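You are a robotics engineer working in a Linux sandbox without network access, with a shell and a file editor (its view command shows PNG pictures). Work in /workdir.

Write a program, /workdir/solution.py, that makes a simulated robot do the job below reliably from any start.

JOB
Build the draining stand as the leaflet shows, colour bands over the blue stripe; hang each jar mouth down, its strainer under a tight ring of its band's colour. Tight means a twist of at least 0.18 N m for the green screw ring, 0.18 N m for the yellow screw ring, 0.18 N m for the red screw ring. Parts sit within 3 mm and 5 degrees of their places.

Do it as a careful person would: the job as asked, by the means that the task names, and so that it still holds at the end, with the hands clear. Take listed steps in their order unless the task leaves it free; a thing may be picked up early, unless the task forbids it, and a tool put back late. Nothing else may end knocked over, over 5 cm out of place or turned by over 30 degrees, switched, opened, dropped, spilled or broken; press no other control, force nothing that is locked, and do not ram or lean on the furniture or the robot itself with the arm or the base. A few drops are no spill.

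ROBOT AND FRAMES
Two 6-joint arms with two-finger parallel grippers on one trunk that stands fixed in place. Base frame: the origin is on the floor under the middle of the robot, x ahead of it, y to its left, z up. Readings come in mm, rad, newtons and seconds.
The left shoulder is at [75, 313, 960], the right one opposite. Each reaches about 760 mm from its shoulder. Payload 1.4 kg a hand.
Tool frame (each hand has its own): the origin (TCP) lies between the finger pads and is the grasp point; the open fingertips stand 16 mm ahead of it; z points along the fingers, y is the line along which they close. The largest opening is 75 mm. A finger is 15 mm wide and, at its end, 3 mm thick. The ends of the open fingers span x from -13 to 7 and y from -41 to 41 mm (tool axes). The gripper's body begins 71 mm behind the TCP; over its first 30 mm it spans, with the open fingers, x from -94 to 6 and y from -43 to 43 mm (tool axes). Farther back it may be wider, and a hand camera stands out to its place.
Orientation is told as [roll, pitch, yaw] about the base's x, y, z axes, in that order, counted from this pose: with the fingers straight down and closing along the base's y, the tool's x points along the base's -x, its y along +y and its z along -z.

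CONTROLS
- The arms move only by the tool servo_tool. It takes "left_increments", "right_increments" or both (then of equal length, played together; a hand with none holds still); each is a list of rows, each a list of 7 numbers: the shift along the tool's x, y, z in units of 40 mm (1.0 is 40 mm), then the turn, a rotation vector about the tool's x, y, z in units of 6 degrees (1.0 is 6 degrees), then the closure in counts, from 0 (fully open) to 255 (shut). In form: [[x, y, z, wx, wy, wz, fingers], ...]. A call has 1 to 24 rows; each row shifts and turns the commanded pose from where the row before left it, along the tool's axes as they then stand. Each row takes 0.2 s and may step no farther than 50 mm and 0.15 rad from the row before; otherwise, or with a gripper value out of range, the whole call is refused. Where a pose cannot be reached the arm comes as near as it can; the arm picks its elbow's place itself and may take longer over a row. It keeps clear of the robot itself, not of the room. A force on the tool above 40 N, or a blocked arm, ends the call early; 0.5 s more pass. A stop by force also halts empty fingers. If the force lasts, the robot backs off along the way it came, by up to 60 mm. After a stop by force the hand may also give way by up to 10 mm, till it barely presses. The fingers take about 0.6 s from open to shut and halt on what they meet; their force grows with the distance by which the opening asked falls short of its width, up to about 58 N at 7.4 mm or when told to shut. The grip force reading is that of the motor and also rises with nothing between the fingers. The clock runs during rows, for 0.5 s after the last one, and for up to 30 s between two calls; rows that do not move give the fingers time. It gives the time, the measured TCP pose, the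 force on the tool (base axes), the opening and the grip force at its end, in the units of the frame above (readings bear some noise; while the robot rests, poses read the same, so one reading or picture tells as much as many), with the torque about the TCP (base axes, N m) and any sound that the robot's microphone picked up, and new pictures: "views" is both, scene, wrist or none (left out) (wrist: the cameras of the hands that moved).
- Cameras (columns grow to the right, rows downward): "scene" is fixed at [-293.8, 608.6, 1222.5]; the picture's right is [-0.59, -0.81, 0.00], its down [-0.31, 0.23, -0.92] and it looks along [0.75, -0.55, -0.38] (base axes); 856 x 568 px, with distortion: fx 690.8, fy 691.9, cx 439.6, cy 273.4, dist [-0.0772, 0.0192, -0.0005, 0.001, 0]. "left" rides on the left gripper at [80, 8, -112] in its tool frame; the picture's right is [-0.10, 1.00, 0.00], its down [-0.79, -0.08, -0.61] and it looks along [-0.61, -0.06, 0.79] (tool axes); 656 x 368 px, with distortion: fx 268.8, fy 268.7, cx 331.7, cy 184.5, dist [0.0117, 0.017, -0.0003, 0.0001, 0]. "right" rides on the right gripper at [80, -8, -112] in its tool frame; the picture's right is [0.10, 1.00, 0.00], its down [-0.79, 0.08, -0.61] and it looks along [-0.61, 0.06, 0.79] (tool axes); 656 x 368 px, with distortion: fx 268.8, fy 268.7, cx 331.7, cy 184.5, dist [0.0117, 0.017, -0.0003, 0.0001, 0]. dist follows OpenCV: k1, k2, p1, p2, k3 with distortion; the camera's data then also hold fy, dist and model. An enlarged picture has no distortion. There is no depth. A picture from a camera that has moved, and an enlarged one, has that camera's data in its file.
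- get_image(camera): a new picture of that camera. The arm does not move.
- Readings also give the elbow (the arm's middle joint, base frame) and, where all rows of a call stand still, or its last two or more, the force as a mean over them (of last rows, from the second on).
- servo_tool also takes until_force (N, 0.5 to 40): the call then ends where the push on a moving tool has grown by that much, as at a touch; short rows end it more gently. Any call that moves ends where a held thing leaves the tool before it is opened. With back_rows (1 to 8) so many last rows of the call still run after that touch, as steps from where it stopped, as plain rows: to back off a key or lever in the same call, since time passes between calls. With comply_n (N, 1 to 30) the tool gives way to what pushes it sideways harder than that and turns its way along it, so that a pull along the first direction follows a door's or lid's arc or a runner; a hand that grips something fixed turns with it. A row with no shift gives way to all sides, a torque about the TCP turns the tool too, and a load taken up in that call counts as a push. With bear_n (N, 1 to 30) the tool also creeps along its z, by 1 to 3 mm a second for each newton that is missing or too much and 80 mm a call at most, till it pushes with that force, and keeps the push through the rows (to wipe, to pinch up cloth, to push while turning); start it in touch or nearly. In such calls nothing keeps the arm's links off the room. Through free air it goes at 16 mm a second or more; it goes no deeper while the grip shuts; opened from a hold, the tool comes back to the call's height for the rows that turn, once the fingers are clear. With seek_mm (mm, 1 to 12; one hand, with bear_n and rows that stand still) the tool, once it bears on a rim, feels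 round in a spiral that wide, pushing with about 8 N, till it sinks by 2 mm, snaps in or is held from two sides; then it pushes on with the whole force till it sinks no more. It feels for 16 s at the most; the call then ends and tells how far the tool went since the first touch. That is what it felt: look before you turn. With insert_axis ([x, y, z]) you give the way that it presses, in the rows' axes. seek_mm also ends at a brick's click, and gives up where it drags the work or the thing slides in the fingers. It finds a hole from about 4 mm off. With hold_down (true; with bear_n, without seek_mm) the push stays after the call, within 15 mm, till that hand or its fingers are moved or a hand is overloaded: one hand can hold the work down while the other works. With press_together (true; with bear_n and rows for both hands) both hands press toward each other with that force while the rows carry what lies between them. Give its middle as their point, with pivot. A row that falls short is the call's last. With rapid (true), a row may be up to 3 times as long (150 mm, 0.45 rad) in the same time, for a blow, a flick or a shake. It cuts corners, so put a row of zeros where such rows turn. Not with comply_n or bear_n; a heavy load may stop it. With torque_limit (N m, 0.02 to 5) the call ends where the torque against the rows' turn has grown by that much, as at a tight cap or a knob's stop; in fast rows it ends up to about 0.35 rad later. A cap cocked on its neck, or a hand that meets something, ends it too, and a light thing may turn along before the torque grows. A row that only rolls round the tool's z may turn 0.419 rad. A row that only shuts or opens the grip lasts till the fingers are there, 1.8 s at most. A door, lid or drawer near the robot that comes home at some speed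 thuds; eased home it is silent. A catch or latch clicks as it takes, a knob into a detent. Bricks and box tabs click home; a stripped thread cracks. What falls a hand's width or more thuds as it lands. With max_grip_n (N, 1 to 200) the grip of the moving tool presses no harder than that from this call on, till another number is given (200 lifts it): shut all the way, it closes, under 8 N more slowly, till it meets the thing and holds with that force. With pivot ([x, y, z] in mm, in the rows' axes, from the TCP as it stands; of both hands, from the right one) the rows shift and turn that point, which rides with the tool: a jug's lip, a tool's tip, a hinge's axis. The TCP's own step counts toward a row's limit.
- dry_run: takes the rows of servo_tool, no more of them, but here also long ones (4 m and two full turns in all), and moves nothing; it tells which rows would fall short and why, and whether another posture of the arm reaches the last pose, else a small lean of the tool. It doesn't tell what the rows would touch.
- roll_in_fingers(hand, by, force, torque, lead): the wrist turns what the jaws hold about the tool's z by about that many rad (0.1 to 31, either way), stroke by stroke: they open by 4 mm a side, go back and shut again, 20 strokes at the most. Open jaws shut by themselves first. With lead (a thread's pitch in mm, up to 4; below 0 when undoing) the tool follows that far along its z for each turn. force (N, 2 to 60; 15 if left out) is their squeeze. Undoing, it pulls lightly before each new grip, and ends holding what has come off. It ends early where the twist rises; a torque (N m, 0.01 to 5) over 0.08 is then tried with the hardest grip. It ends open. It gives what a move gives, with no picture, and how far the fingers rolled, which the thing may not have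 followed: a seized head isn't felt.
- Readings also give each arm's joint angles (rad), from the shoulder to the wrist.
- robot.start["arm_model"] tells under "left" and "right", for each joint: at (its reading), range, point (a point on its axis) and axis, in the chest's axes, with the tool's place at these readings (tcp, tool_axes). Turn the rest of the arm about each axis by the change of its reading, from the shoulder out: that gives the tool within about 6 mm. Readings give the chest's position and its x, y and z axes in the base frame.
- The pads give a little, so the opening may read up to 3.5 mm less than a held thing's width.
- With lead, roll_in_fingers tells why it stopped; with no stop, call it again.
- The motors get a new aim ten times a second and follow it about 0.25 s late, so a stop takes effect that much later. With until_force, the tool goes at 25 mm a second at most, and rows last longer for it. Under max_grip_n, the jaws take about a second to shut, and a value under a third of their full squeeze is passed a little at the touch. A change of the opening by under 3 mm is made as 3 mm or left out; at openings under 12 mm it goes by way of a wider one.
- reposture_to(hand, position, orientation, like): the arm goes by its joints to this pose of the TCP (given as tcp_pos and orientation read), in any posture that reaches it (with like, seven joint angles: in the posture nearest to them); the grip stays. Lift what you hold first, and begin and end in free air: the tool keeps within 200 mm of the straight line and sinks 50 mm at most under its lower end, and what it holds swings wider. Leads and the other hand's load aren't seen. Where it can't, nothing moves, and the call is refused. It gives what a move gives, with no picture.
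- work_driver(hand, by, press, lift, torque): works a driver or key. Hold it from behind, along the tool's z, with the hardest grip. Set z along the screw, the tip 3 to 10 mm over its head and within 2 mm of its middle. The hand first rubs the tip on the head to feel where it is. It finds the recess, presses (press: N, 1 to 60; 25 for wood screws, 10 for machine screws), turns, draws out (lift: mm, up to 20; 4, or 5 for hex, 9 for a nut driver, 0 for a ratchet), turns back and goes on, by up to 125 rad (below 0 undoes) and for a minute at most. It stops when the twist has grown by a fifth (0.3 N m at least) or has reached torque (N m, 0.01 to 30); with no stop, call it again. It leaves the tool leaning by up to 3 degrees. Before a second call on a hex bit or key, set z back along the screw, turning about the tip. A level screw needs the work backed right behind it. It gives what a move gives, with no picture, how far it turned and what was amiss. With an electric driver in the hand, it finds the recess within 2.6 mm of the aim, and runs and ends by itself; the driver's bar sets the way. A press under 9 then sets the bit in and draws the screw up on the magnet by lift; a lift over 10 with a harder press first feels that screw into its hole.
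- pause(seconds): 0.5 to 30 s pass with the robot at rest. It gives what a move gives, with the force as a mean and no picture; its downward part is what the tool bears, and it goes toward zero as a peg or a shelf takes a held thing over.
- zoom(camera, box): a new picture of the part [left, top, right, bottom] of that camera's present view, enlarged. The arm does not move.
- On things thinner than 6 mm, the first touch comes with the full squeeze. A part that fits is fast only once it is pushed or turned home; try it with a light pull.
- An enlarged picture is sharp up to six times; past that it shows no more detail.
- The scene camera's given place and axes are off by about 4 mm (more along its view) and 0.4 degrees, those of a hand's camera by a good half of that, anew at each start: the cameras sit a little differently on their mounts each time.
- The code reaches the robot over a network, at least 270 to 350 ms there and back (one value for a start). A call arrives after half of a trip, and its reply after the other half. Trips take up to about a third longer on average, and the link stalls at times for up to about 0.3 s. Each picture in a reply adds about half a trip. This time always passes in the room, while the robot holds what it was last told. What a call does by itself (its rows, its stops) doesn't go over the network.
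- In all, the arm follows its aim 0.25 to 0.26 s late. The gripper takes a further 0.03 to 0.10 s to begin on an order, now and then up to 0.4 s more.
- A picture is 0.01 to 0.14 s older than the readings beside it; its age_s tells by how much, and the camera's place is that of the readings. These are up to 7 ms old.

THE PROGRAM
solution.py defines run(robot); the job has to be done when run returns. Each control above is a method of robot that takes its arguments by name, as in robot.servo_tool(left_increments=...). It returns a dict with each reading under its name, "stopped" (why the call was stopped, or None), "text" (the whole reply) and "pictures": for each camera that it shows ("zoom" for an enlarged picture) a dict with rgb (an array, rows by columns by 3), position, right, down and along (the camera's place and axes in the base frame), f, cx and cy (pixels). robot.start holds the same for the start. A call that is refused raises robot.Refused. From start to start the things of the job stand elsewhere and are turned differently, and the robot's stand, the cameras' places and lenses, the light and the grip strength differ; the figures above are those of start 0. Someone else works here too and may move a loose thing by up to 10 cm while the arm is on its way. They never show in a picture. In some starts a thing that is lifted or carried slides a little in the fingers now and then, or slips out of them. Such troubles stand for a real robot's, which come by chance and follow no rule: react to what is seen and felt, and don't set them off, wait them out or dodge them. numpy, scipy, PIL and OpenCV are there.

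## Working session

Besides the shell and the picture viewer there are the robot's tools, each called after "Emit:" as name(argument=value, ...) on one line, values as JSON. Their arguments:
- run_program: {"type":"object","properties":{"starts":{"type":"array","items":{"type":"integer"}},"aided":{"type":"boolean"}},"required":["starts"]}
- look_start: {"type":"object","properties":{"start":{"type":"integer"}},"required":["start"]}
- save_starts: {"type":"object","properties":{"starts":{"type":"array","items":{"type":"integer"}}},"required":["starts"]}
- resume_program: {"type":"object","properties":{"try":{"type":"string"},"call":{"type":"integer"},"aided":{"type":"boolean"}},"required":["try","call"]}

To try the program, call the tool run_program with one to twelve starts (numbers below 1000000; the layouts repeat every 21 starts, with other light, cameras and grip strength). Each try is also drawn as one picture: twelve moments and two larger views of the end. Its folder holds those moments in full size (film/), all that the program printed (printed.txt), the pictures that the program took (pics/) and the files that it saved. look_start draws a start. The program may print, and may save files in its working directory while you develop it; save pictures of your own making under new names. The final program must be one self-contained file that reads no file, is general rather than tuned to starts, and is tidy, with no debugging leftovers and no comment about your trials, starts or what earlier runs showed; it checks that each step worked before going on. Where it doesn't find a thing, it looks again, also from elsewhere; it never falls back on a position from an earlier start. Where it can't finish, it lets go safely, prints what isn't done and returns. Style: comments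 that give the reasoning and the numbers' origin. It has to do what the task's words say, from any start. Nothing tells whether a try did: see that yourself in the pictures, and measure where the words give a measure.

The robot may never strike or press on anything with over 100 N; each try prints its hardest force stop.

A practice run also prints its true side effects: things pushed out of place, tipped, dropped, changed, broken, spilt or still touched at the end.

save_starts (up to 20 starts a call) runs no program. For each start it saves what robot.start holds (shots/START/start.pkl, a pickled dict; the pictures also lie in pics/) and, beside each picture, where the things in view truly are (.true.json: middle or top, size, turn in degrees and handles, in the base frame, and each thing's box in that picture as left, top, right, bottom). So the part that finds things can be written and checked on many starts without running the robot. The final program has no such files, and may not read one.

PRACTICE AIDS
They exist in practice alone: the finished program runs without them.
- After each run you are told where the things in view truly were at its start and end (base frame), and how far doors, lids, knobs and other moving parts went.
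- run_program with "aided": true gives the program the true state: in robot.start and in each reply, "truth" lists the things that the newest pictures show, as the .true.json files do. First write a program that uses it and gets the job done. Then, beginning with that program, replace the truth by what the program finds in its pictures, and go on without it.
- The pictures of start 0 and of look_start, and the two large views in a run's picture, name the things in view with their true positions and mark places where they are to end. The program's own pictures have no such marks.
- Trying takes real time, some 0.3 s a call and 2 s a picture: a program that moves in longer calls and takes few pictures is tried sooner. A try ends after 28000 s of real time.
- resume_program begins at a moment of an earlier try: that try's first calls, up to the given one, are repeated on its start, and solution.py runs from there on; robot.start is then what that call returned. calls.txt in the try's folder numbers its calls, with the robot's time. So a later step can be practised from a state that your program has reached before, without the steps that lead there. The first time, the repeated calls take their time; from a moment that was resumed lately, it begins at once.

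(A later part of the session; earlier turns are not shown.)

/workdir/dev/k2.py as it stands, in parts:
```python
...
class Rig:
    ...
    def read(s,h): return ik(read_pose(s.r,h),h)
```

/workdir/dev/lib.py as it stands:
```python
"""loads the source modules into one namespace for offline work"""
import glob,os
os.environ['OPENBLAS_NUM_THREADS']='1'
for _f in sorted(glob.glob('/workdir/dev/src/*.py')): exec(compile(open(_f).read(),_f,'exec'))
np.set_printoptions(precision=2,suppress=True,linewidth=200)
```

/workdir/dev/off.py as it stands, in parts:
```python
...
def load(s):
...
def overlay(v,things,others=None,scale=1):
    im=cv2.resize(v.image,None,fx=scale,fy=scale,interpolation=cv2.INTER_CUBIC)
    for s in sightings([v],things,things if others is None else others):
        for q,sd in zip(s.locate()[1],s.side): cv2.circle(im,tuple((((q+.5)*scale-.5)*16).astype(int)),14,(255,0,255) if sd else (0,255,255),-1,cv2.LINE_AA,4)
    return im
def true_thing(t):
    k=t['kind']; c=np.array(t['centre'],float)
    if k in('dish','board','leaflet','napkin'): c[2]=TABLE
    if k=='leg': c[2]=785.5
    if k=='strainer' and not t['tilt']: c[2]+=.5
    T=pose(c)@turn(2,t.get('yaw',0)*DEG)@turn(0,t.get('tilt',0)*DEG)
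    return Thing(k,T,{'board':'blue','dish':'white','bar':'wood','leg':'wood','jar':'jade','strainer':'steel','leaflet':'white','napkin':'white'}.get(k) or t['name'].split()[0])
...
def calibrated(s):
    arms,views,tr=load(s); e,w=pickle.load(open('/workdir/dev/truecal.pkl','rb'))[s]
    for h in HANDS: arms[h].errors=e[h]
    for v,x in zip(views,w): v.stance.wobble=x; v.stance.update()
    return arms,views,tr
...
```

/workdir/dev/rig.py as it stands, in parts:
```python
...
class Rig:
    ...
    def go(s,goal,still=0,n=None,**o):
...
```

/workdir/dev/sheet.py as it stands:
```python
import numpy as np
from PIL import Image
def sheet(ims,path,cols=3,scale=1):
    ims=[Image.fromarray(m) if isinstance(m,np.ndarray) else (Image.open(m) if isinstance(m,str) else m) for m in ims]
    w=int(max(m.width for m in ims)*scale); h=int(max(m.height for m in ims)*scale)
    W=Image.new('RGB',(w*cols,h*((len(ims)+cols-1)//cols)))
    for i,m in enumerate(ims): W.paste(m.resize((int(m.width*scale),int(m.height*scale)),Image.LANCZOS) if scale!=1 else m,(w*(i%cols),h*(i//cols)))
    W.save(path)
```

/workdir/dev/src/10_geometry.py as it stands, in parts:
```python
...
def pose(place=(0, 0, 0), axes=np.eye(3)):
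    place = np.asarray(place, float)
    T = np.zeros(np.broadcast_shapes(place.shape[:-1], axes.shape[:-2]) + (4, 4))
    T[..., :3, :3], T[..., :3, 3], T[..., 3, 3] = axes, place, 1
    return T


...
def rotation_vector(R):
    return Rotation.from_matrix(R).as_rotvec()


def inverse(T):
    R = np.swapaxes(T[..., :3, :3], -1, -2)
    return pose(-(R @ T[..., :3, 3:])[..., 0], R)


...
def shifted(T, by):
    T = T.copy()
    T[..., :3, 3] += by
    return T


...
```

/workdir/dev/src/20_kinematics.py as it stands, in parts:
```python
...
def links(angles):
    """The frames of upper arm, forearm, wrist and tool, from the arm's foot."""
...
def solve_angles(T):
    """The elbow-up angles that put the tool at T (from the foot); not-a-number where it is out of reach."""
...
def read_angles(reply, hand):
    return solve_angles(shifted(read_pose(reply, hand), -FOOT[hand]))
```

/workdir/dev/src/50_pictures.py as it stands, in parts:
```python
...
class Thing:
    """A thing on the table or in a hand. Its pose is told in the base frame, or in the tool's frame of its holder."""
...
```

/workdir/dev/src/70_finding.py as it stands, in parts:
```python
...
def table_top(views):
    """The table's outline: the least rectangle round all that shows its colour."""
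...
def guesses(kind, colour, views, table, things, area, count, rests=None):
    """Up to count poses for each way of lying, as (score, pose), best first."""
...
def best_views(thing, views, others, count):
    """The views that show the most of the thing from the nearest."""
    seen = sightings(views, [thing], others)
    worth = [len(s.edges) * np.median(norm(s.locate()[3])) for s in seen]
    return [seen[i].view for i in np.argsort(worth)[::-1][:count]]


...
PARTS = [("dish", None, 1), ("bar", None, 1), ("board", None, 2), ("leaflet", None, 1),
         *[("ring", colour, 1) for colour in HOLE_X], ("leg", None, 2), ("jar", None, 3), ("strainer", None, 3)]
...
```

```bash
cd /workdir; cat dev/src/70_finding.py dev/rig.py dev/off.py dev/t_first.py
```

```text
# ----------------------------------------------------------------------------------------------------------------
# Finding things. All views vote on where a colour lies over the table; the thing's cross-section is slid over
# these votes, and the best guesses are then fitted to the pictures' edges.
# ----------------------------------------------------------------------------------------------------------------

WHOLE_TABLE = ((170, -700), (930, 760))  # what lies beyond, neither arm can reach
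LOOKS = {"board": "blue", "leaflet": "white", "cloth": "white", "dish": "white", "bar": "wood", "leg": "wood",
         "jar": "jade", "strainer": "steel"}
LEVEL, LOOSE = spread(20, 0.2, 0.1, 20), spread(20, 12, 25, 25)  # lying flat on a known top, or anyhow
VIEW_DOUBT = spread(0.7, 0.7, 0.3, 0.3)  # what a single view may be off by


def ground(things, points):
    """Height of the table, board or dish floor under the points."""
    height = np.full(np.shape(points)[:-1], TABLE)
    for thing in things:
        if thing.kind in ("board", "dish"):
            inside = (np.abs((points[..., :2] - thing.pose[:2, 3]) @ thing.pose[:2, :2]) < thing.shape.corners.max(0)[:2])
            height = np.where(inside.all(-1), TABLE + (BOARD if thing.kind == "board" else DISH_FLOOR), height)
    return height


def votes(views, colour, points):
    """The share of the views that see the colour at each point; near views count most."""
    yes, seen = 0, 0.05
    for view in views:
        pixels = view.project(points)
        weight = view.within(pixels) * np.minimum(1, 400 / norm(points - view.camera[:3, 3])) ** 2
        yes, seen = yes + weight * view.sample(pixels, colour), seen + weight * view.sample(pixels, "lit")
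    return (yes / seen).astype(np.float32)


def table_top(views):
    """The table's outline: the least rectangle round all that shows its colour."""
    xs, ys = np.arange(100, 1150, 8.0), np.arange(-900, 1000, 8.0)
    points = np.stack(np.broadcast_arrays(xs[:, None], ys, TABLE), -1)
    bare = np.maximum(votes(views, "table", points), votes(views, "blue", points + BOARD * UP)) > 0.6
    _, labels, stats, _ = cv2.connectedComponentsWithStats(cv2.morphologyEx(bare.astype(np.uint8), cv2.MORPH_OPEN,
                                                                            np.ones((4, 4))))
    bare &= (labels > 0) & (stats[labels, cv2.CC_STAT_AREA] > 300)
    corners = cv2.boxPoints(cv2.minAreaRect(points[bare][:, :2].astype(np.float32)))
    return Convex([(x, y, z) for x, y in corners for z in (-1e4, 1e4)])


def guesses(kind, colour, views, table, things, area, count, rests=None):
    """Up to count poses for each way of lying, as (score, pose), best first."""
    shape = SHAPES[kind]
    cell = np.clip(shape.radius / 12, 3, 10)
    border = shape.radius + 4 * cell
    xs, ys = (np.arange(a - border, b + border, cell) for a, b in zip(*area))
    flat = np.stack(np.broadcast_arrays(xs[:, None], ys, 0.0), -1)
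    floor = ground([] if kind in ("board", "dish", "leaflet") else things, flat)
    steps = cell * np.arange(-int(border / cell), int(border / cell) + 1)
    found = []
    for rest in rests or shape.rests:
        level = flat + (floor + rest.level)[..., None] * UP
        share = votes(views, colour, level)
        patch = np.stack(np.broadcast_arrays(steps[:, None], steps, rest.level), -1)
        spins = np.arange(0, rest.period + 1e-6, max(4 * DEG, 1.5 * cell / shape.radius))
        scores = []
        for spin in spins:
            section = local(turn(2, spin) @ rest.pose, patch)
            inside = np.any([body.distance(section) < 0.2 for body in shape.coloured], 0).astype(np.float32)
            rim = cv2.dilate(inside, cv2.getStructuringElement(cv2.MORPH_ELLIPSE, (7, 7))) - inside
            scores.append(cv2.filter2D(share, -1, inside / inside.sum() - 0.7 * rim / rim.sum()))
        score, best_spin = np.max(scores, 0), spins[np.argmax(scores, 0)]
        score[((flat[..., :2] < area[0]) | (flat[..., :2] > area[1])).any(-1) | (table.distance(flat) > 0)] = 0
        for other in things:
            if other.holder is None:
                score[other.distance(level) < 2] = 0
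        for _ in range(count):
            at = np.unravel_index(score.argmax(), score.shape)
            if score[at] > 0.1:
                found.append((score[at], pose(flat[at] + floor[at] * UP) @ turn(2, best_spin[at]) @ rest.pose))
            score[norm(flat - flat[at]) < 0.9 * shape.radius] = 0
    return sorted(found, key=lambda guess: -guess[0])


def refine(thing, views, others, uncertainty, rounds):
    """Fits one thing to the views, which stay as they are."""
    start, seen = thing.pose, []
    for number, (reach, by_colour) in enumerate(rounds):
        if number % 2 == 0:
            seen = sightings(views, [thing], others)
        for sighting in seen:
            sighting.search(reach, by_colour)
        for share in (1 / 2, 1 / 3):
            H = np.diag(uncertainty ** -2.0)
            pull = -H @ difference(start, thing.pose)
            for sighting in seen:
                H6, pull6 = sighting.equations(share, VIEW_DOUBT)
                axes = np.eye(6)
                if thing.holder is not None:
                    axes = np.kron(np.eye(2), sighting.view.stances[thing.holder.hand].tool[:3, :3])
                H, pull = H + axes.T @ H6 @ axes, pull + axes.T @ pull6
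            thing.pose = nudged(thing.pose, np.linalg.solve(H, pull))
    return seen


def agreement(seen):
    """How well the pictures bear a pose out, from 0 to 1: half by the colour along its outline, half by its edges."""
    contrast = np.concatenate([np.zeros(3)] + [s.contrast() for s in seen])
    hits = np.concatenate([np.zeros(3)] + [s.misses() < s.reach / 2.5 for s in seen])
    return (contrast.mean() + hits.mean()) / 2


def best_views(thing, views, others, count):
    """The views that show the most of the thing from the nearest."""
    seen = sightings(views, [thing], others)
    worth = [len(s.edges) * np.median(norm(s.locate()[3])) for s in seen]
    return [seen[i].view for i in np.argsort(worth)[::-1][:count]]


def laid_flat(thing, things):
    """The thing's pose set exactly on the top under it, if it lies nearly so; else None."""
    floor = ground([other for other in things if other is not thing], thing.pose[:3, 3])
    for rest in thing.shape.rests:
        up = thing.pose[:3, :3] @ rest.pose[2, :3]
        if thing.shape.round and rest.period:
            up = unit(UP - thing.pose[:3, 2] * thing.pose[2, 2])
        rise = floor + rest.pose[2, 3] - thing.pose[2, 3]
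        if angle_between(up, UP) < 5 * DEG and abs(rise) < 2.5:
            return nudged(thing.pose, np.r_[0, 0, rise, cross(up, UP)])
    return None


def fit_guess(kind, colour, T, views, things):
    """The ways to fit a guess to the views, as (agreement, thing)."""
    shape = SHAPES[kind]
    reach = max(10, shape.radius / 5)
    rounds = [(reach, True), (reach, True), (reach / 2, True), (reach / 3, True), (3, False), (1.5, False)]
    usual = abs(T[2, 2] - 1) < 1e-6
    near = best_views(Thing(kind, T, colour), views, things, 6)
    # A cross-section hardly tells a lying part's two ends apart, nor a board's length from its width.
    spins = (0, 90) if kind == "board" else (0, 180) if abs(T[2, 2]) < 0.5 else (0,)
    fits = []
    for spin in spins:
        thing = Thing(kind, nudged(T, np.r_[0, 0, 0, 0, 0, spin * DEG]), colour)
        merit = agreement(refine(thing, near, things, LEVEL, rounds))
        # The usual way of lying wins a close call, and lying flat wins over leaning on something.
        fits.append((merit + 0.05 * usual, thing))
        if shape.round and merit > 0.12:
            thing = Thing(kind, thing.pose, colour)
            merit = agreement(refine(thing, near, things, LOOSE, rounds[:2] + rounds))
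            fits.append((merit + 0.05 * usual - 0.06, thing))
    return fits


def find(kind, colour, views, table, things, area=WHOLE_TABLE, count=1):
    """Up to count things of a kind that are not among the known ones, as (agreement, thing), best first."""
    options = guesses(kind, colour, views, table, things, area, count + 1)
    fits = [fit for score, T in options if score > 0.4 * options[:count][-1][0]
            for fit in fit_guess(kind, colour, T, views, things)]
    found = []
    for merit, thing in sorted(fits, key=lambda fit: -fit[0]):
        if all(other.distance(thing.pose[:3, 3]) > 8 and norm(other.pose[:3, 3] - thing.pose[:3, 3]) > 25
               for _, other in found):
            found.append((merit, thing))
    return found[:count]


def uncertainty_of(thing, things):
    """Sets a thing exactly on the top under it if it lies nearly so, and tells how sure its pose then is."""
    flat = laid_flat(thing, things)
    if flat is None:
        return spread(5, 3, 6, 6)
    thing.pose = flat
    return spread(5, 0.15, 0.05, 5)


PARTS = [("dish", None, 1), ("bar", None, 1), ("board", None, 2), ("leaflet", None, 1),
         *[("ring", colour, 1) for colour in HOLE_X], ("leg", None, 2), ("jar", None, 3), ("strainer", None, 3)]
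FOUND = 0.38  # the agreement that a true find passes and a chance one doesn't


def first_estimate(arms, views):
    """Calibrates both arms and finds all the parts, from views that are still some degrees off."""
    table, rough = table_top(views), Estimate(arms)
    for kind, colour, _ in PARTS:
        if kind in ("dish", "bar", "board", "ring"):
            colour = colour or LOOKS[kind]
            options = guesses(kind, colour, views, table, [], WHOLE_TABLE, 1, SHAPES[kind].rests[:1])
            if options:
                rough.add(Thing(kind, options[0][1], colour), spread(25, 6 if kind in ("bar", "ring") else 0.1, 0.1, 10))
    rough.adjust(views, rough.things, [(reach, True) for reach in (60, 45, 34, 25, 18, 13, 10, 7, 5, 4)])
    for _ in range(2):
        table, estimate = table_top(views), Estimate(arms)
        add_missing(estimate, views, table, PARTS[:3] + PARTS[4:7])
        estimate.adjust(views, estimate.things, [(10, True), (7, True), (5, True), (4, False), (2.5, False), (1.5, False)])
    add_missing(estimate, views, table, PARTS)
    return estimate, table


def add_missing(estimate, views, table, parts):
    for kind, colour, count in parts:
        colour = colour or LOOKS[kind]
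        missing = count - sum(thing.colour == colour for thing in estimate.all(kind))
        if kind == "strainer" and not estimate.all("cloth"):  # a napkin's white checks would pass for steel
            for score, T in guesses("cloth", "white", views, table, estimate.things, WHOLE_TABLE, 1):
                estimate.add(Thing("cloth", T, "white"), spread(1, 1, 1, 1))
        for merit, thing in find(kind, colour, views, table, estimate.things, count=missing) if missing else ():
            thing.merit = merit
            if merit > FOUND:
                estimate.add(thing, uncertainty_of(thing, estimate.things))

from lib import *
import pickle
class Rig:
    def __init__(s,robot):
        s.robot=robot; s.r=robot.start; s.cmd={h:read_angles(s.r,h) for h in HANDS}; s.grip={h:0 for h in HANDS}
    def go(s,goal,still=0,n=None,**o):
        if n is None:
            n=1
            for h,a in goal.items():
                T=links(np.linspace(s.cmd[h],a,21))[3]; d=difference(T[:-1],T[1:])
                n=max(n,int(np.ceil(20*max(norm(d[:,:3]).max()/42,norm(d[:,3:]).max()/.13))))
        rows={}
        for h,a in goal.items():
            T=links(np.vstack([np.linspace(s.cmd[h],a,n+1)]+[a]*still))[3]; D=inverse(T[:-1])@T[1:]
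            rows[h]=np.c_[D[:,:3,3]/40,rotation_vector(D[:,:3,:3])/DEG/6,np.full(len(D),s.grip[h])].tolist(); s.cmd[h]=np.array(a)
        N=n+still
        for i in range(0,N,24):
            s.r=s.robot.servo_tool(**{h+'_increments':rows[h][i:i+24] for h in rows},**(o if i+24>=N else {}))
            if s.r['stopped']: print('STOP',s.r['stopped'])
        s.r['cmd']=dict(s.cmd)
        return s.r
SURVEY={'left':[[45,10,95,70,25,75],[15,10,95,65,-10,-20],[20,-15,135,30,40,65],[-40,-5,130,60,-50,90],[-10,-10,125,50,-15,-45],[-25,0,115,40,-5,-5],[-15,30,75,75,0,-60],[-15,30,60,75,25,100]],
'right':[[50,5,120,10,5,35],[50,30,60,75,20,20],[45,25,85,70,30,85],[35,20,90,65,-10,-105],[55,0,125,55,50,-75],[-15,20,105,65,-40,75],[-20,10,95,70,-35,-45],[-20,5,110,55,-15,-50]]}
"""offline helpers on survey logs"""
from lib import *
import pickle,time,sys,glob
from sheet import sheet
KINDS={'drip dish':'dish','holed bar':'bar','stand leg':'leg','sprouting jar':'jar','mesh strainer':'strainer','draining stand parts board':'board','draining stand leaflet':'leaflet','napkin':'napkin'}
def load(s):
    L=pickle.load(open(sorted(glob.glob(f'/workdir/survey/*_start{s}.pkl'))[-1],'rb')); st=L[0]
    arms={h:Arm(h,st) for h in HANDS}; views=[]
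    for h in HANDS: arms[h].white=white_of([r['pictures'][h] for r in L])
    for r in L:
        for h in HANDS:
            a=arms[h]; a.angles=read_angles(r,h); a.aim=r['cmd'][h] if 'cmd' in r else a.angles
        S={h:Stance(arms[h]) for h in HANDS}
        views+=[View(r['pictures'][h],r,h,S) for h in HANDS]
    truth={}
    for r in L:
        for t in r['truth']: truth[(t['name'],tuple(np.round(np.array(t['centre'])/8)))]=t
    tr=[]
    for t in truth.values():
        k='ring' if 'ring' in t['name'] else KINDS[t['name']]
        if not any(k==x['kind'] and norm(np.array(t['centre'])-x['centre'])<10 for x in tr): tr.append(dict(t,kind=k))
    return arms,views,tr
def overlay(v,things,others=None,scale=1):
    im=cv2.resize(v.image,None,fx=scale,fy=scale,interpolation=cv2.INTER_CUBIC)
    for s in sightings([v],things,things if others is None else others):
        for q,sd in zip(s.locate()[1],s.side): cv2.circle(im,tuple((((q+.5)*scale-.5)*16).astype(int)),14,(255,0,255) if sd else (0,255,255),-1,cv2.LINE_AA,4)
    return im
def true_thing(t):
    k=t['kind']; c=np.array(t['centre'],float)
    if k in('dish','board','leaflet','napkin'): c[2]=TABLE
    if k=='leg': c[2]=785.5
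    if k=='strainer' and not t['tilt']: c[2]+=.5
    T=pose(c)@turn(2,t.get('yaw',0)*DEG)@turn(0,t.get('tilt',0)*DEG)
    return Thing(k,T,{'board':'blue','dish':'white','bar':'wood','leg':'wood','jar':'jade','strainer':'steel','leaflet':'white','napkin':'white'}.get(k) or t['name'].split()[0])
def truth_cal(s):
    arms,views,tr=load(s); est=Estimate(arms)
    for t in tr:
        if t['kind'] in SHAPES and t['kind']!='napkin' and not t['tilt']: est.add(true_thing(t),spread(.4,.3,.02,.4))
    est.adjust(views,est.all('board'),[(r,True) for r in(40,30,24,18,12,8,5,4)])
    est.covariance[:48,:48]=Estimate(arms).covariance; est.covariance[:48,48:]=0; est.covariance[48:,:48]=0
    seen=est.adjust(views,[t for t in est.things if t.kind not in('jar','strainer')],[(r,False) for r in(5,4,3,2,2,2)])
    return est,views,tr,seen
def calibrated(s):
    arms,views,tr=load(s); e,w=pickle.load(open('/workdir/dev/truecal.pkl','rb'))[s]
    for h in HANDS: arms[h].errors=e[h]
    for v,x in zip(views,w): v.stance.wobble=x; v.stance.update()
    return arms,views,tr
def versus(th,tr):
    k={'cloth':'napkin'}.get(th.kind,th.kind); c=[t for t in tr if t['kind']==k]
    if not c: return 0,0,'?'
    t=min(c,key=lambda t:norm(th.pose[:3,3]-t['centre'])); T=true_thing(t).pose if k!='napkin' else pose(t['centre'])
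    d=norm(th.pose[:3,3]-T[:3,3]); tilt=np.arccos(np.clip(th.pose[2,2],-1,1))/DEG
    a=abs(tilt-t.get('tilt',0)) if th.shape.round else abs((np.arctan2(th.pose[1,0],th.pose[0,0])/DEG-t.get('yaw',0)+90)%180-90)+tilt
    return d,a,'T%d'%t['tilt'] if t.get('tilt') else ''
from off import *
import lib
lib.FOUND=.2
def report(s,est,tr,t0):
    # compare in the frame that fits the truth best
    A=[];B=[]
    for th in est.things:
        if th.kind in('dish','bar','board','ring'):
            t=min((t for t in tr if t['kind']==th.kind),key=lambda t:norm(th.pose[:3,3]-t['centre'])); A.append(th.pose[:2,3]); B.append(t['centre'][:2])
    A,B=np.array(A)@[1,1j],np.array(B)@[1,1j]; r=((B-B.mean())*np.conj(A-A.mean())).sum(); r/=abs(r); d=B.mean()-r*A.mean(); G=pose([d.real,d.imag,0])@turn(2,np.angle(r))
    o='';last=0
    for th in est.things:
        v=versus(Thing(th.kind,G@th.pose),tr); o+=(' '+th.kind[:4]+' ' if th.kind!=last else ',')+'%.0f'%(100*getattr(th,'merit',0))+('' if v[0]<2.5 and v[1]<3 else '[%.0f %.0f%s]'%v); last=th.kind
    print(s,'%.0fs'%(time.time()-t0),'g %.0f %.1f'%(abs(B.mean()-A.mean()),np.angle(r)/DEG),o,flush=True)
if __name__=='__main__':
  for s in map(int,sys.argv[1:]):
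    arms,views,tr=load(s); t0=time.time(); est,table=first_estimate(arms,views); report(s,est,tr,t0)
```

View /workdir/start0/pics/000_scene.png

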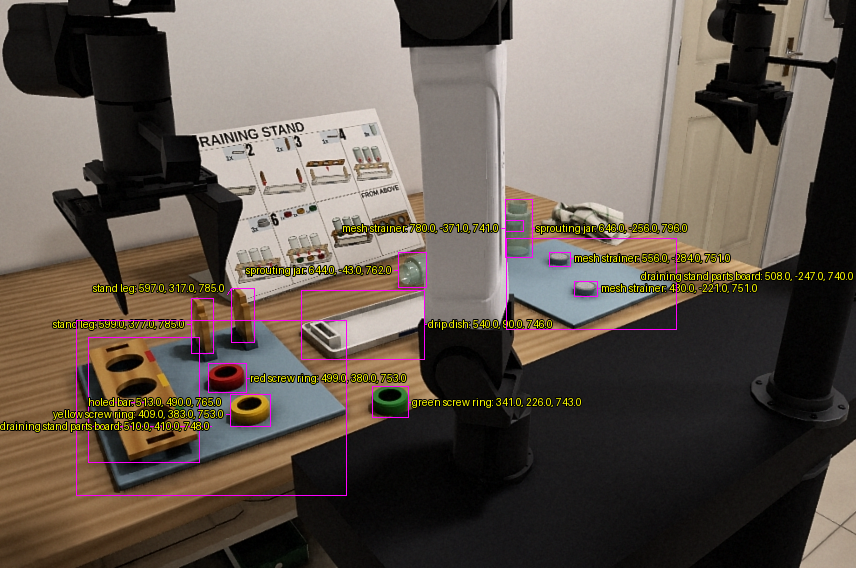

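```bash
cd /workdir; ls view | head -60; ls shots/0 shots/0/pics; python3 -c "
import json
for s in (0,):
    for f in ('scene',):
        d=json.load(open(f'shots/{s}/pics/000_{f}.true.json'))
        for t in (d if isinstance(d,list) else d.get('things',d)): print({k:v for k,v in t.items() if k!='box'})
"
```

```text
a.png
b.png
c.png
m_left.png
m_right.png
shots/0:
pics
start.pkl

shots/0/pics:
000_left.json
000_left.png
000_left.true.json
000_right.json
000_right.png
000_right.true.json
000_scene.json
000_scene.png
000_scene.true.json
{'name': 'drip dish', 'centre': [540.0, 90.0, 746.0], 'size': [282.0, 108.0, 23.0], 'yaw': -90.0, 'tilt': 0, 'foot_top_z': [735.0, 758.0]}
{'name': 'holed bar', 'centre': [513.0, 490.0, 765.0], 'size': [276.0, 74.0, 8.0], 'yaw': -2.0, 'tilt': 0, 'foot_top_z': [761.0, 769.0]}
{'name': 'stand leg', 'centre': [599.0, 377.0, 785.0], 'size': [10.0, 50.0, 81.0], 'yaw': -92.0, 'tilt': 0, 'foot_top_z': [745.0, 826.0]}
{'name': 'stand leg', 'centre': [597.0, 317.0, 785.0], 'size': [10.0, 50.0, 81.0], 'yaw': -92.0, 'tilt': 0, 'foot_top_z': [745.0, 826.0]}
{'name': 'sprouting jar', 'centre': [425.0, 72.0, 786.0], 'size': [56.0, 56.0, 102.0], 'yaw': -129.0, 'tilt': 0, 'foot_top_z': [735.0, 837.0]}
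{'name': 'mesh strainer', 'centre': [556.0, -284.0, 751.0], 'size': [38.0, 38.0, 13.0], 'yaw': -175.0, 'tilt': 0, 'foot_top_z': [745.0, 758.0]}
{'name': 'sprouting jar', 'centre': [646.0, -256.0, 796.0], 'size': [56.0, 56.0, 102.0], 'yaw': 46.0, 'tilt': 0, 'foot_top_z': [745.0, 847.0]}
{'name': 'mesh strainer', 'centre': [780.0, -371.0, 741.0], 'size': [38.0, 38.0, 13.0], 'yaw': 47.0, 'tilt': 0, 'foot_top_z': [735.0, 748.0]}
{'name': 'sprouting jar', 'centre': [644.0, -43.0, 762.0], 'size': [56.0, 56.0, 102.0], 'yaw': 4.0, 'tilt': 90, 'foot_top_z': [724.0, 801.0]}
{'name': 'mesh strainer', 'centre': [430.0, -221.0, 751.0], 'size': [38.0, 38.0, 13.0], 'yaw': -97.0, 'tilt': 0, 'foot_top_z': [745.0, 758.0]}
{'name': 'green screw ring', 'centre': [341.0, 226.0, 743.0], 'size': [46.0, 46.0, 16.0], 'yaw': -156.0, 'tilt': 0, 'foot_top_z': [735.0, 751.0]}
{'name': 'yellow screw ring', 'centre': [409.0, 383.0, 753.0], 'size': [46.0, 46.0, 16.0], 'yaw': -92.0, 'tilt': 0, 'foot_top_z': [745.0, 761.0]}
{'name': 'red screw ring', 'centre': [499.0, 380.0, 753.0], 'size': [46.0, 46.0, 16.0], 'yaw': -92.0, 'tilt': 0, 'foot_top_z': [745.0, 761.0]}
{'name': 'draining stand parts board', 'centre': [510.0, 410.0, 748.0], 'size': [270.0, 300.0, 26.0], 'yaw': -92.0, 'tilt': 0, 'foot_top_z': [735.0, 761.0]}
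{'name': 'draining stand parts board', 'centre': [508.0, -247.0, 740.0], 'size': [270.0, 300.0, 10.0], 'yaw': -88.0, 'tilt': 0, 'foot_top_z': [735.0, 745.0]}
```

```bash
cd /workdir; cat > solution.py <<'EOF'
import sys; sys.path.insert(0,'/workdir/dev')
from rig import *
def run(robot):
    g=Rig(robot); h='right'; log=[]
    def note(tag,r): log.append((tag,g.cmd[h].copy(),read_angles(r,h),np.array(r[h+'_ft_force']),np.array(r[h+'_torque']),np.array(r[h+'_tcp_pos']),r['stopped'],r['time']))
    T=pose([400,-160,900],DOWN); a0=solve_angles(shifted(T,-FOOT[h]))
    note('start',g.go({h:a0},still=2))
    off=0
    for d in [1]*8+[-1]*16+[1]*10:
        off+=d*.1*DEG
        note('stair',g.go({h:a0+off},n=1))
    rng=np.random.default_rng(0)
    def path(A,**o):
        T=links(np.vstack([g.cmd[h],A]))[3]; D=inverse(T[:-1])@T[1:]
        rows=np.c_[D[:,:3,3]/40,rotation_vector(D[:,:3,:3])/DEG/6,np.zeros(len(D))].tolist(); g.cmd[h]=A[-1].copy()
        return robot.servo_tool(**{h+'_increments':rows},**o)
    for amp,n in ((.5,8),(.8,12)):
      for k in range(8):
        a=a0+rng.normal(0,.5*DEG,6)
        w=np.r_[np.linspace(amp,0,n+1)*(-1)**np.arange(n+1)]*DEG
        note('dither%d'%n,path(a+w[:,None]))
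    # touch the board with the closed finger tips
    T=pose([470,-170,800],DOWN); a1=solve_angles(shifted(T,-FOOT[h])); g.grip[h]=255
    note('hover',g.go({h:a1},still=3))
    r=robot.servo_tool(right_increments=[[0,0,.1,0,0,0,255]]*20,until_force=8); note('touch',r); print(r['text'])
    for k in range(8):
        r=robot.servo_tool(right_increments=[[0,0,.05,0,0,0,255],[0,0,0,0,0,0,255],[0,0,0,0,0,0,255]]); note('press',r)
    for k in range(12):
        r=robot.servo_tool(right_increments=[[0,0,-.05,0,0,0,255],[0,0,0,0,0,0,255],[0,0,0,0,0,0,255]]); note('lift',r)
    r=robot.servo_tool(right_increments=[[0,0,0,0,0,0,255]]*15,bear_n=15); note('bear',r); print(r['text'])
    r=robot.pause(seconds=1); note('pause',r)
    for k in range(6):
        r=robot.servo_tool(right_increments=[[0,0,-.05,0,0,0,255],[0,0,0,0,0,0,255],[0,0,0,0,0,0,255]]); note('lift',r)
    r=robot.servo_tool(right_increments=[[0,0,-1,0,0,0,0]]*2); note('up',r)
    pickle.dump(log,open('log.pkl','wb'))
EOF
```

```text
(no output)
```

Emit:
run_program(starts=[0])

```text
start 0: the program ran to its end; ended at 143 s after 82 calls; force stops 0; side effects: none; picture: runs/009_start0/film.png
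truly, at the start (base frame, mm): drip dish middle [540.0, 90.0, 746.0], turned -90.0 degrees; holed bar middle [513.0, 490.0, 765.0], turned -2.0 degrees; stand leg middle [599.0, 377.0, 785.0], turned -92.0 degrees; stand leg middle [597.0, 317.0, 785.0], turned -92.0 degrees; sprouting jar middle [425.0, 72.0, 786.0], turned -129.0 degrees; mesh strainer middle [556.0, -284.0, 751.0], turned -175.0 degrees; sprouting jar middle [646.0, -256.0, 796.0], turned 46.0 degrees; mesh strainer middle [780.0, -371.0, 741.0], turned 47.0 degrees; sprouting jar middle [644.0, -43.0, 762.0], turned 4.0 degrees; mesh strainer middle [430.0, -221.0, 751.0], turned -97.0 degrees; green screw ring middle [341.0, 226.0, 743.0], turned -156.0 degrees; yellow screw ring middle [409.0, 383.0, 753.0], turned -92.0 degrees; red screw ring middle [499.0, 380.0, 753.0], turned -92.0 degrees; draining stand parts board middle [510.0, 410.0, 748.0], turned -92.0 degrees; draining stand parts board middle [508.0, -247.0, 740.0], turned -88.0 degrees
truly, at the end (base frame, mm): drip dish middle [540.0, 90.0, 746.0], turned -90.0 degrees; holed bar middle [513.0, 490.0, 765.0], turned -2.0 degrees; stand leg middle [599.0, 377.0, 785.0], turned -92.0 degrees; stand leg middle [597.0, 317.0, 785.0], turned -92.0 degrees; sprouting jar middle [425.0, 72.0, 786.0], turned -129.0 degrees; mesh strainer middle [556.0, -284.0, 751.0], turned -175.0 degrees; sprouting jar middle [646.0, -256.0, 796.0], turned 46.0 degrees; mesh strainer middle [780.0, -371.0, 741.0], turned 47.0 degrees; sprouting jar middle [644.0, -43.0, 762.0], turned 4.0 degrees; mesh strainer middle [430.0, -221.0, 751.0], turned -97.0 degrees; green screw ring middle [341.0, 226.0, 743.0], turned -156.0 degrees; yellow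 screw ring middle [409.0, 383.0, 753.0], turned -92.0 degrees; red screw ring middle [499.0, 380.0, 753.0], turned -92.0 degrees; draining stand parts board middle [508.0, -246.0, 740.0], turned -88.0 degrees; draining stand parts board middle [510.0, 410.0, 748.0], turned -92.0 degrees; napkin middle [681.0, -494.0, 757.0], its own corners [[789.0, -496.0, 741.0], [691.0, -458.0, 735.0], [571.0, -468.0, 736.0], [660.0, -552.0, 736.0]], 16% lying open
time: 97.2
left_tcp_pos: [239.6, 486.4, 1004.9]
left_orientation: [0.019, 0.0, 0.002]
left_ft_force: [-0.4, 0.3, -0.3]
left_torque: [0.05, 0.04, 0.02]
left_grip_width: 74.9
left_gripper_force: 0.0
left_joint angles: [-0.688, 0.063, 0.0, 1.662, 1.405, 1.585, -0.686]
left_elbow: [88.0, 322.7, 1223.1]
right_tcp_pos: [470.4, -170.2, 762.0]
right_orientation: [-0.002, 0.0, 0.001]
right_ft_force: [1.8, 0.7, 1.4]
right_torque: [-0.01, 0.01, 0.0]
right_grip_width: 0.0
right_gripper_force: 39.5
right_joint angles: [0.279, 0.995, 0.0, 1.229, 0.918, 1.573, 0.276]
right_elbow: [292.0, -232.8, 1103.8]
right joints allow a turn about the tool's z of: [1.745, -2.443]
chest position: [0.0, -0.1, 960.0]
chest axes: [[1.0, 0.0, 0.0], [0.0, 1.0, 0.0], [0.0, 0.0, 1.0]]
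stopped in row 16 (right hand): the force on the tool changed by as much as was asked; the commanded pose now lies on the row's line, as far along as the tool got
time: 131.0
left_tcp_pos: [239.7, 486.4, 1004.9]
left_orientation: [0.019, 0.0, 0.002]
left_ft_force: [0.5, 0.3, 0.4]
left_mean force: [-0.07, 0.03, -0.03]
left_torque: [0.01, -0.01, -0.01]
left_grip_width: 74.9
left_gripper_force: 0.0
left_joint angles: [-0.688, 0.063, 0.0, 1.662, 1.405, 1.585, -0.686]
left_elbow: [88.0, 322.7, 1223.1]
right_tcp_pos: [473.1, -169.4, 760.5]
right_orientation: [0.0, -0.005, 0.002]
right_ft_force: [-2.7, -0.6, 14.6]
right_mean force: [-2.6, -1.14, 9.89]
right_torque: [0.0, 0.03, -0.01]
right_grip_width: 0.0
right_gripper_force: 39.0
right_joint angles: [0.279, 1.004, 0.0, 1.218, 0.915, 1.573, 0.278]
right_elbow: [293.0, -232.8, 1102.0]
right joints allow a turn about the tool's z of: [1.745, -2.443]
chest position: [-0.2, 0.0, 960.0]
chest axes: [[1.0, 0.0, 0.0003], [0.0, 1.0, -0.0001], [-0.0003, 0.0001, 1.0]]
```

```bash
cd /workdir/dev; cat > /tmp/a.py <<'EOF'
from lib import *
import pickle
L=pickle.load(open('/workdir/runs/009_start0/log.pkl','rb'))
a0=L[0][1]
for i,(tag,c,a,f,t,p,s,tm) in enumerate(L):
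    if tag in('start','stair'):
        if i%2==0: print(tag,'%.1f'%((c-a0)[0]/DEG),(a-a0)/DEG,'f',f.round(0),t)
    elif tag.startswith('dither'): print(tag,(a-c)/DEG,'f',f.round(0))
    else: print(tag,p,f)
EOF
python3 /tmp/a.py 2>&1 || PYTHONPATH=. python3 /tmp/a.py
```

```text
Traceback (most recent call last):
  File "/tmp/a.py", line 1, in <module>
    from lib import *
ModuleNotFoundError: No module named 'lib'Traceback (most recent call last):
  File "/tmp/a.py", line 1, in <module>
    from lib import *
  File "/workdir/dev/lib.py", line 4, in <module>
    for _f in sorted(glob.glob('/workdir/dev/src/*.py')): exec(compile(open(_f).read(),_f,'exec'))
                                                          ~~~~^^^^^^^^^^^^^^^^^^^^^^^^^^^^^^^^^^^^
  File "/workdir/dev/src/10_geometry.py", line 3, in <module>
    import cv2
ModuleNotFoundError: No module named 'cv2'
```

```bash
cd /workdir/dev; echo $PYTHONPATH; cp /tmp/a.py a.py; python3 a.py
```

```text
start 0.0 [-0.09 -0.23  0.19  0.21 -0.06 -0.38] f [-0. -0.  1.] [-0.03  0.02  0.  ]
stair 0.2 [ 0.09 -0.28  0.36 -0.09  0.   -0.19] f [1. 0. 1.] [-0.03  0.02  0.01]
stair 0.4 [ 0.3  -0.2   0.93 -0.1   0.38 -0.1 ] f [1. 0. 1.] [ 0.03  0.   -0.01]
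stair 0.6 [0.38 0.11 0.82 0.41 0.48 0.27] f [-0. -1. -0.] [ 0.01 -0.04  0.01]
stair 0.8 [0.62 0.1  1.48 0.13 0.65 0.33] f [1. 0. 0.] [0.02 0.   0.01]
stair 0.6 [0.63 0.54 0.55 0.87 0.67 0.5 ] f [-1. -0. -1.] [-0.01 -0.03  0.02]
stair 0.4 [0.59 0.52 0.42 0.66 0.5  0.52] f [2. 1. 0.] [-0.02 -0.04  0.01]
stair 0.2 [0.36 0.46 0.13 0.6  0.41 0.36] f [-1.  0. -1.] [-0.03 -0.03  0.01]
stair 0.0 [0.03 0.51 0.02 0.36 0.1  0.03] f [-1. -0. -1.] [ 0.01  0.01 -0.03]
stair -0.2 [ 0.02 -0.21  0.17 -0.44  0.18  0.02] f [ 1. -0.  0.] [-0.01 -0.02  0.02]
stair -0.4 [-0.35 -0.24 -0.06 -0.54 -0.31 -0.24] f [1. 0. 0.] [-0.01 -0.02  0.01]
stair -0.6 [-0.52 -0.74  0.03 -1.1  -0.32 -0.3 ] f [4. 2. 0.] [-0.03  0.03  0.03]
stair -0.8 [-0.76 -0.64 -0.39 -1.04 -0.72 -0.6 ] f [ 1.  0. -0.] [-0.04  0.    0.03]
stair -0.6 [-0.74 -0.56 -0.33 -0.8  -0.68 -0.63] f [-4. -1. -2.] [ 0.01 -0.07 -0.03]
stair -0.4 [-0.45 -0.72 -0.13 -0.74 -0.53 -0.46] f [0. 0. 0.] [-0.03  0.01  0.  ]
stair -0.2 [-0.38 -0.6   0.03 -0.52 -0.34 -0.44] f [ 0. -1. -0.] [0.02 0.01 0.  ]
stair 0.0 [-0.15 -0.47  0.39 -0.5  -0.1  -0.26] f [ 0. -1. -1.] [0.   0.01 0.05]
stair 0.2 [ 0.1  -0.11  0.3   0.12  0.19 -0.13] f [3. 2. 1.] [-0.01  0.05 -0.04]
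dither8 [-0.01 -0.06  0.23 -0.19 -0.14 -0.24] f [2. 1. 0.]
dither8 [-0.07  0.01 -0.1   0.05 -0.04 -0.24] f [-1.  0. -1.]
dither8 [-0.02 -0.18  0.46 -0.22  0.1  -0.11] f [-0. -1. -0.]
dither8 [-0.03 -0.1   0.05  0.08  0.03 -0.23] f [2. 1. 1.]
dither8 [-0.11 -0.03  0.18 -0.14 -0.1  -0.28] f [1. 0. 1.]
dither8 [-0.08  0.04  0.35 -0.19  0.03 -0.07] f [-1. -0. -0.]
dither8 [ 0.03 -0.07  0.16 -0.12 -0.01  0.03] f [-0.  0. -0.]
dither8 [ 0.1   0.05 -0.07  0.29  0.13  0.02] f [-0. -1. -1.]
dither12 [-0.06  0.01  0.36 -0.21 -0.08 -0.18] f [-0. -1. -1.]
dither12 [-0.04  0.04  0.19  0.04 -0.08  0.05] f [-0. -0.  1.]
dither12 [-0.08 -0.07  0.2   0.11 -0.08 -0.17] f [1. 1. 0.]
dither12 [ 0.03 -0.27  0.08  0.03 -0.16 -0.32] f [3. 2. 1.]
dither12 [ 0.05 -0.05  0.03  0.19 -0.02 -0.2 ] f [ 0. -0.  0.]
dither12 [-0.06  0.05 -0.    0.08 -0.01 -0.01] f [ 0. -0. -0.]
dither12 [-0.1   0.03 -0.   -0.    0.02 -0.21] f [-1.  0.  0.]
dither12 [-0.18  0.12 -0.34  0.38 -0.14 -0.26] f [-0.  0.  0.]
hover [ 468.3 -172.2  799.8] [-1.5  0.  -0.5]
touch [ 470.4 -170.2  762. ] [1.8 0.7 1.4]
press [ 470.4 -170.4  761.9] [ 1.8 -0.3  1.6]
press [ 470.4 -170.4  761.8] [ 2.  -0.3  2.4]
press [ 470.4 -170.4  761.8] [0.3 0.7 3.2]
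press [ 470.5 -170.6  761.7] [ 2.  -0.2  4.3]
press [ 470.5 -170.6  761.6] [1.6 0.6 4. ]
press [ 470.2 -170.9  761.5] [1.2 0.4 5.2]
press [ 470.2 -170.7  761.4] [0.9 0.6 6.3]
press [ 470.1 -170.6  761.1] [-1.2 -0.6  6.8]
lift [ 470.2 -170.7  761.4] [ 0.1 -0.7  5.7]
lift [ 470.2 -170.7  761.5] [1.1 0.  5.4]
lift [ 470.2 -170.6  761.6] [0.5 0.3 4.3]
lift [ 470.2 -170.4  761.6] [ 0.3 -0.6  3.5]
lift [ 470.2 -170.6  761.7] [ 0.5 -1.3  2.7]
lift [ 470.2 -170.6  761.8] [1.2 0.1 1.8]
lift [ 470.3 -170.3  761.9] [-1.4 -0.5  0.8]
lift [ 470.3 -170.5  762. ] [ 2.4 -0.9  1.1]
lift [ 470.3 -170.6  762. ] [ 0.3  0.1 -0.8]
lift [ 470.2 -170.6  762.2] [ 0.6 -0.2 -0.5]
lift [ 469.3 -170.6  762.4] [-0.2  0.  -1. ]
lift [ 469.3 -170.5  765. ] [ 0.6 -0.2 -1.3]
bear [ 473.1 -169.4  760.5] [-2.7 -0.6 14.6]
pause [ 473.1 -169.4  760.5] [-1.9 -0.7 13.2]
lift [ 473.1 -169.4  760.6] [-0.7 -0.3 13.5]
lift [ 473.1 -169.5  760.7] [-1.2 -1.2 12.6]
lift [ 473.1 -169.3  760.8] [-0.8 -0.2 11.2]
lift [ 473.2 -169.5  760.8] [-1.7 -0.5 11.1]
lift [ 473.2 -169.3  760.9] [-1.8  0.6  9.8]
lift [ 473.2 -169.3  761. ] [-0.5 -0.7  9.6]
up [ 469.7 -171.   811.9] [-3.4 -1.7 -0.5]
```

```bash
cd /workdir/dev; python3 - <<'EOF'
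import re
p='src/70_finding.py'; s=open(p).read()
s=s.replace('''PARTS = [("dish", None, 1), ("bar", None, 1), ("board", None, 2), ("leaflet", None, 1),
         *[("ring", colour, 1) for colour in HOLE_X], ("leg", None, 2), ("jar", None, 3), ("strainer", None, 3)]''',
'''PARTS = [("board", None, 2), ("dish", None, 1), ("bar", None, 1), *[("ring", colour, 1) for colour in HOLE_X],
         ("leg", None, 2), ("leaflet", None, 1), ("jar", None, 3), ("strainer", None, 3)]''')
s=s.replace("PARTS[:3] + PARTS[4:7]","PARTS[:7]")
open(p,'w').write(s)
EOF
(python3 t_first.py 0 1 2 3 4 5 > o1.txt 2>&1 &) ; python3 t_first.py 6 7 8 9 10 11 > o2.txt 2>&1; sleep 20; cat o1.txt o2.txt
```

```text
0 35s g 6 0.2  boar 97[3 0],82 dish 74 bar 83 ring 84,83,95 leg 72,67 jar 54[5 0],39[4 0],36[6 0T90] clot 0[635 87] stra 89[3 0],83[4 0],72[5 0]
1 38s g 5 0.3  boar 84,61 dish 83 bar 86 ring 84,84,95 leg 68,67 leaf 71 jar 55[5 0],50,48[8 1] clot 0[642 87] stra 83,83,75
2 40s g 6 -0.5  boar 84,63 dish 79 bar 84 ring 78,79,93 leg 60,52 leaf 75 jar 51,45,40[9 6] clot 0[633 88] stra 79[624 154T26],77[600 26T26],71[3 0]
3 40s g 5 -0.2  boar 96[3 0],73 dish 65 bar 81 ring 84,82,92 leg 63,63 leaf 28[688 4] jar 67[3 0],53[6 0],28[20 25T65] clot 0[557 87] stra 82[3 0],80[4 0],50[364 0]
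4 41s g 2 -0.2  boar 88,51 dish 80 bar 60 ring 78,64[1 4],84 leg 54,46 jar 71,61,52 clot 0[646 80] stra 80,77,70
5 39s g 2 0.3  boar 88[4 0],59 dish 84 bar 90 ring 96,89,98 leg 71,66 leaf 29[122 7] jar 64[4 0],41[6 0T90],37[9 0T90] clot 0[638 80] stra 78[6 0],75[5 0],73[4 0]
6 38s g 6 0.0  boar 91[3 0],78 dish 64 bar 72 ring 89,79,89 leg 49,46[3 7] leaf 62 jar 63[3 0],57[3 0],35[6 0T90] clot 0[631 86] stra 75[4 0],68[3 0],57[241 8]
7 38s g 2 -0.3  boar 94,66 dish 80 bar 67 ring 94,90,96 leg 65,64 leaf 67 jar 71,58,41[6 7T90] clot 0[619 86] stra 85,77,48[162 0]
8 39s g 1 0.0  boar 85[4 0],67 dish 66 bar 86 ring 92,93,99 leg 75,69 leaf 21 jar 53[4 0],52[10 0],46[3 0] clot 0[640 86] stra 87[3 0],84[4 0],84
9 42s g 2 -0.1  boar 92,51 dish 76 bar 47 ring 85,60,87 leg 45,44 leaf 67 jar 60,52,29[8 0T90] clot 0[643 87] stra 81,75,69
10 41s g 5 -0.5  boar 95,68 dish 69 bar 84 ring 93,82,92 leg 61,56 leaf 23[109 2] jar 49[5 0],49[3 0],44 clot 0[574 86] stra 89,82,80[4 0]
11 40s g 5 0.0  boar 88[6 0],50[4 0] dish 67[4 1] bar 50[19 0] ring 86[4 1],87[5 1],91[5 1] leg 62,50[3 0] leaf 20[120 4] jar 49[8 0],48[6 0],25[33 0] clot 0[574 80] stra 82[5 0],76[5 0],47[949 166]
```

```bash
cd /workdir/dev; cat > a.py <<'EOF'
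from off import *
ims=[]
for s in (0,5,3):
    arms,views,tr=calibrated(s); table=table_top(views)
    t=[t for t in tr if t['kind']=='leaflet']; print(s,[(x['centre'],x['yaw']) for x in t],[(x['centre']) for x in tr if x['kind']=='napkin'])
    th=true_thing(t[0])
    print([(round(float(a),2),T[:2,3],round(np.arctan2(T[1,0],T[0,0])/DEG)) for a,T in guesses('leaflet','white',views,table,[],WHOLE_TABLE,2)])
    for v in best_views(th,views,[],2): ims.append(overlay(v,[th],[]))
im=np.vstack([np.hstack(ims[i:i+2]) for i in (0,2,4)])
cv2.imwrite('/workdir/view/a.png',cv2.resize(im,None,fx=.75,fy=.75,interpolation=cv2.INTER_AREA)[...,::-1])
EOF
python3 a.py
```

```text
0 [] [[681.0, -494.0, 757.0]]Traceback (most recent call last):
  File "/workdir/dev/a.py", line 6, in <module>
    th=true_thing(t[0])
                  ~^^^
IndexError: list index out of range
```

```bash
cd /workdir/dev; cat > a.py <<'EOF'
from off import *
ims=[]
for s in (0,5,3):
    arms,views,tr=calibrated(s); table=table_top(views)
    t=[t for t in tr if t['kind']=='leaflet']; print(s,[(x['centre'],x['yaw']) for x in t],[(x['centre']) for x in tr if x['kind']=='napkin'])
    G=guesses('leaflet','white',views,table,[],WHOLE_TABLE,2)
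    print([(round(float(a),2),T[:2,3],round(np.arctan2(T[1,0],T[0,0])/DEG)) for a,T in G])
    th=Thing('leaflet',G[0][1],'white')
    for v in best_views(th,views,[],2): ims.append(overlay(v,[th],[]))
im=np.vstack([np.hstack(ims[i:i+2]) for i in (0,2,4)])
cv2.imwrite('/workdir/view/a.png',cv2.resize(im,None,fx=.75,fy=.75,interpolation=cv2.INTER_AREA)[...,::-1])
EOF
python3 a.py
```

```text
0 [] [[681.0, -494.0, 757.0]]
[(0.62, array([859.14,  79.14]), -80), (0.51, array([549.14, 739.14]), 180)]
5 [([744.0, 72.0, 868.0], -84.0)] [[581.0, -493.0, 757.0]]
[(0.67, array([749.14,  69.14]), -84), (0.6, array([249.14, 489.14]), -88)]
3 [([806.0, 43.0, 868.0], -94.0)] [[631.0, -544.0, 757.0]]
[(0.58, array([679.14,  69.14]), 84), (0.53, array([ 299.14, -370.86]), -92)]
```

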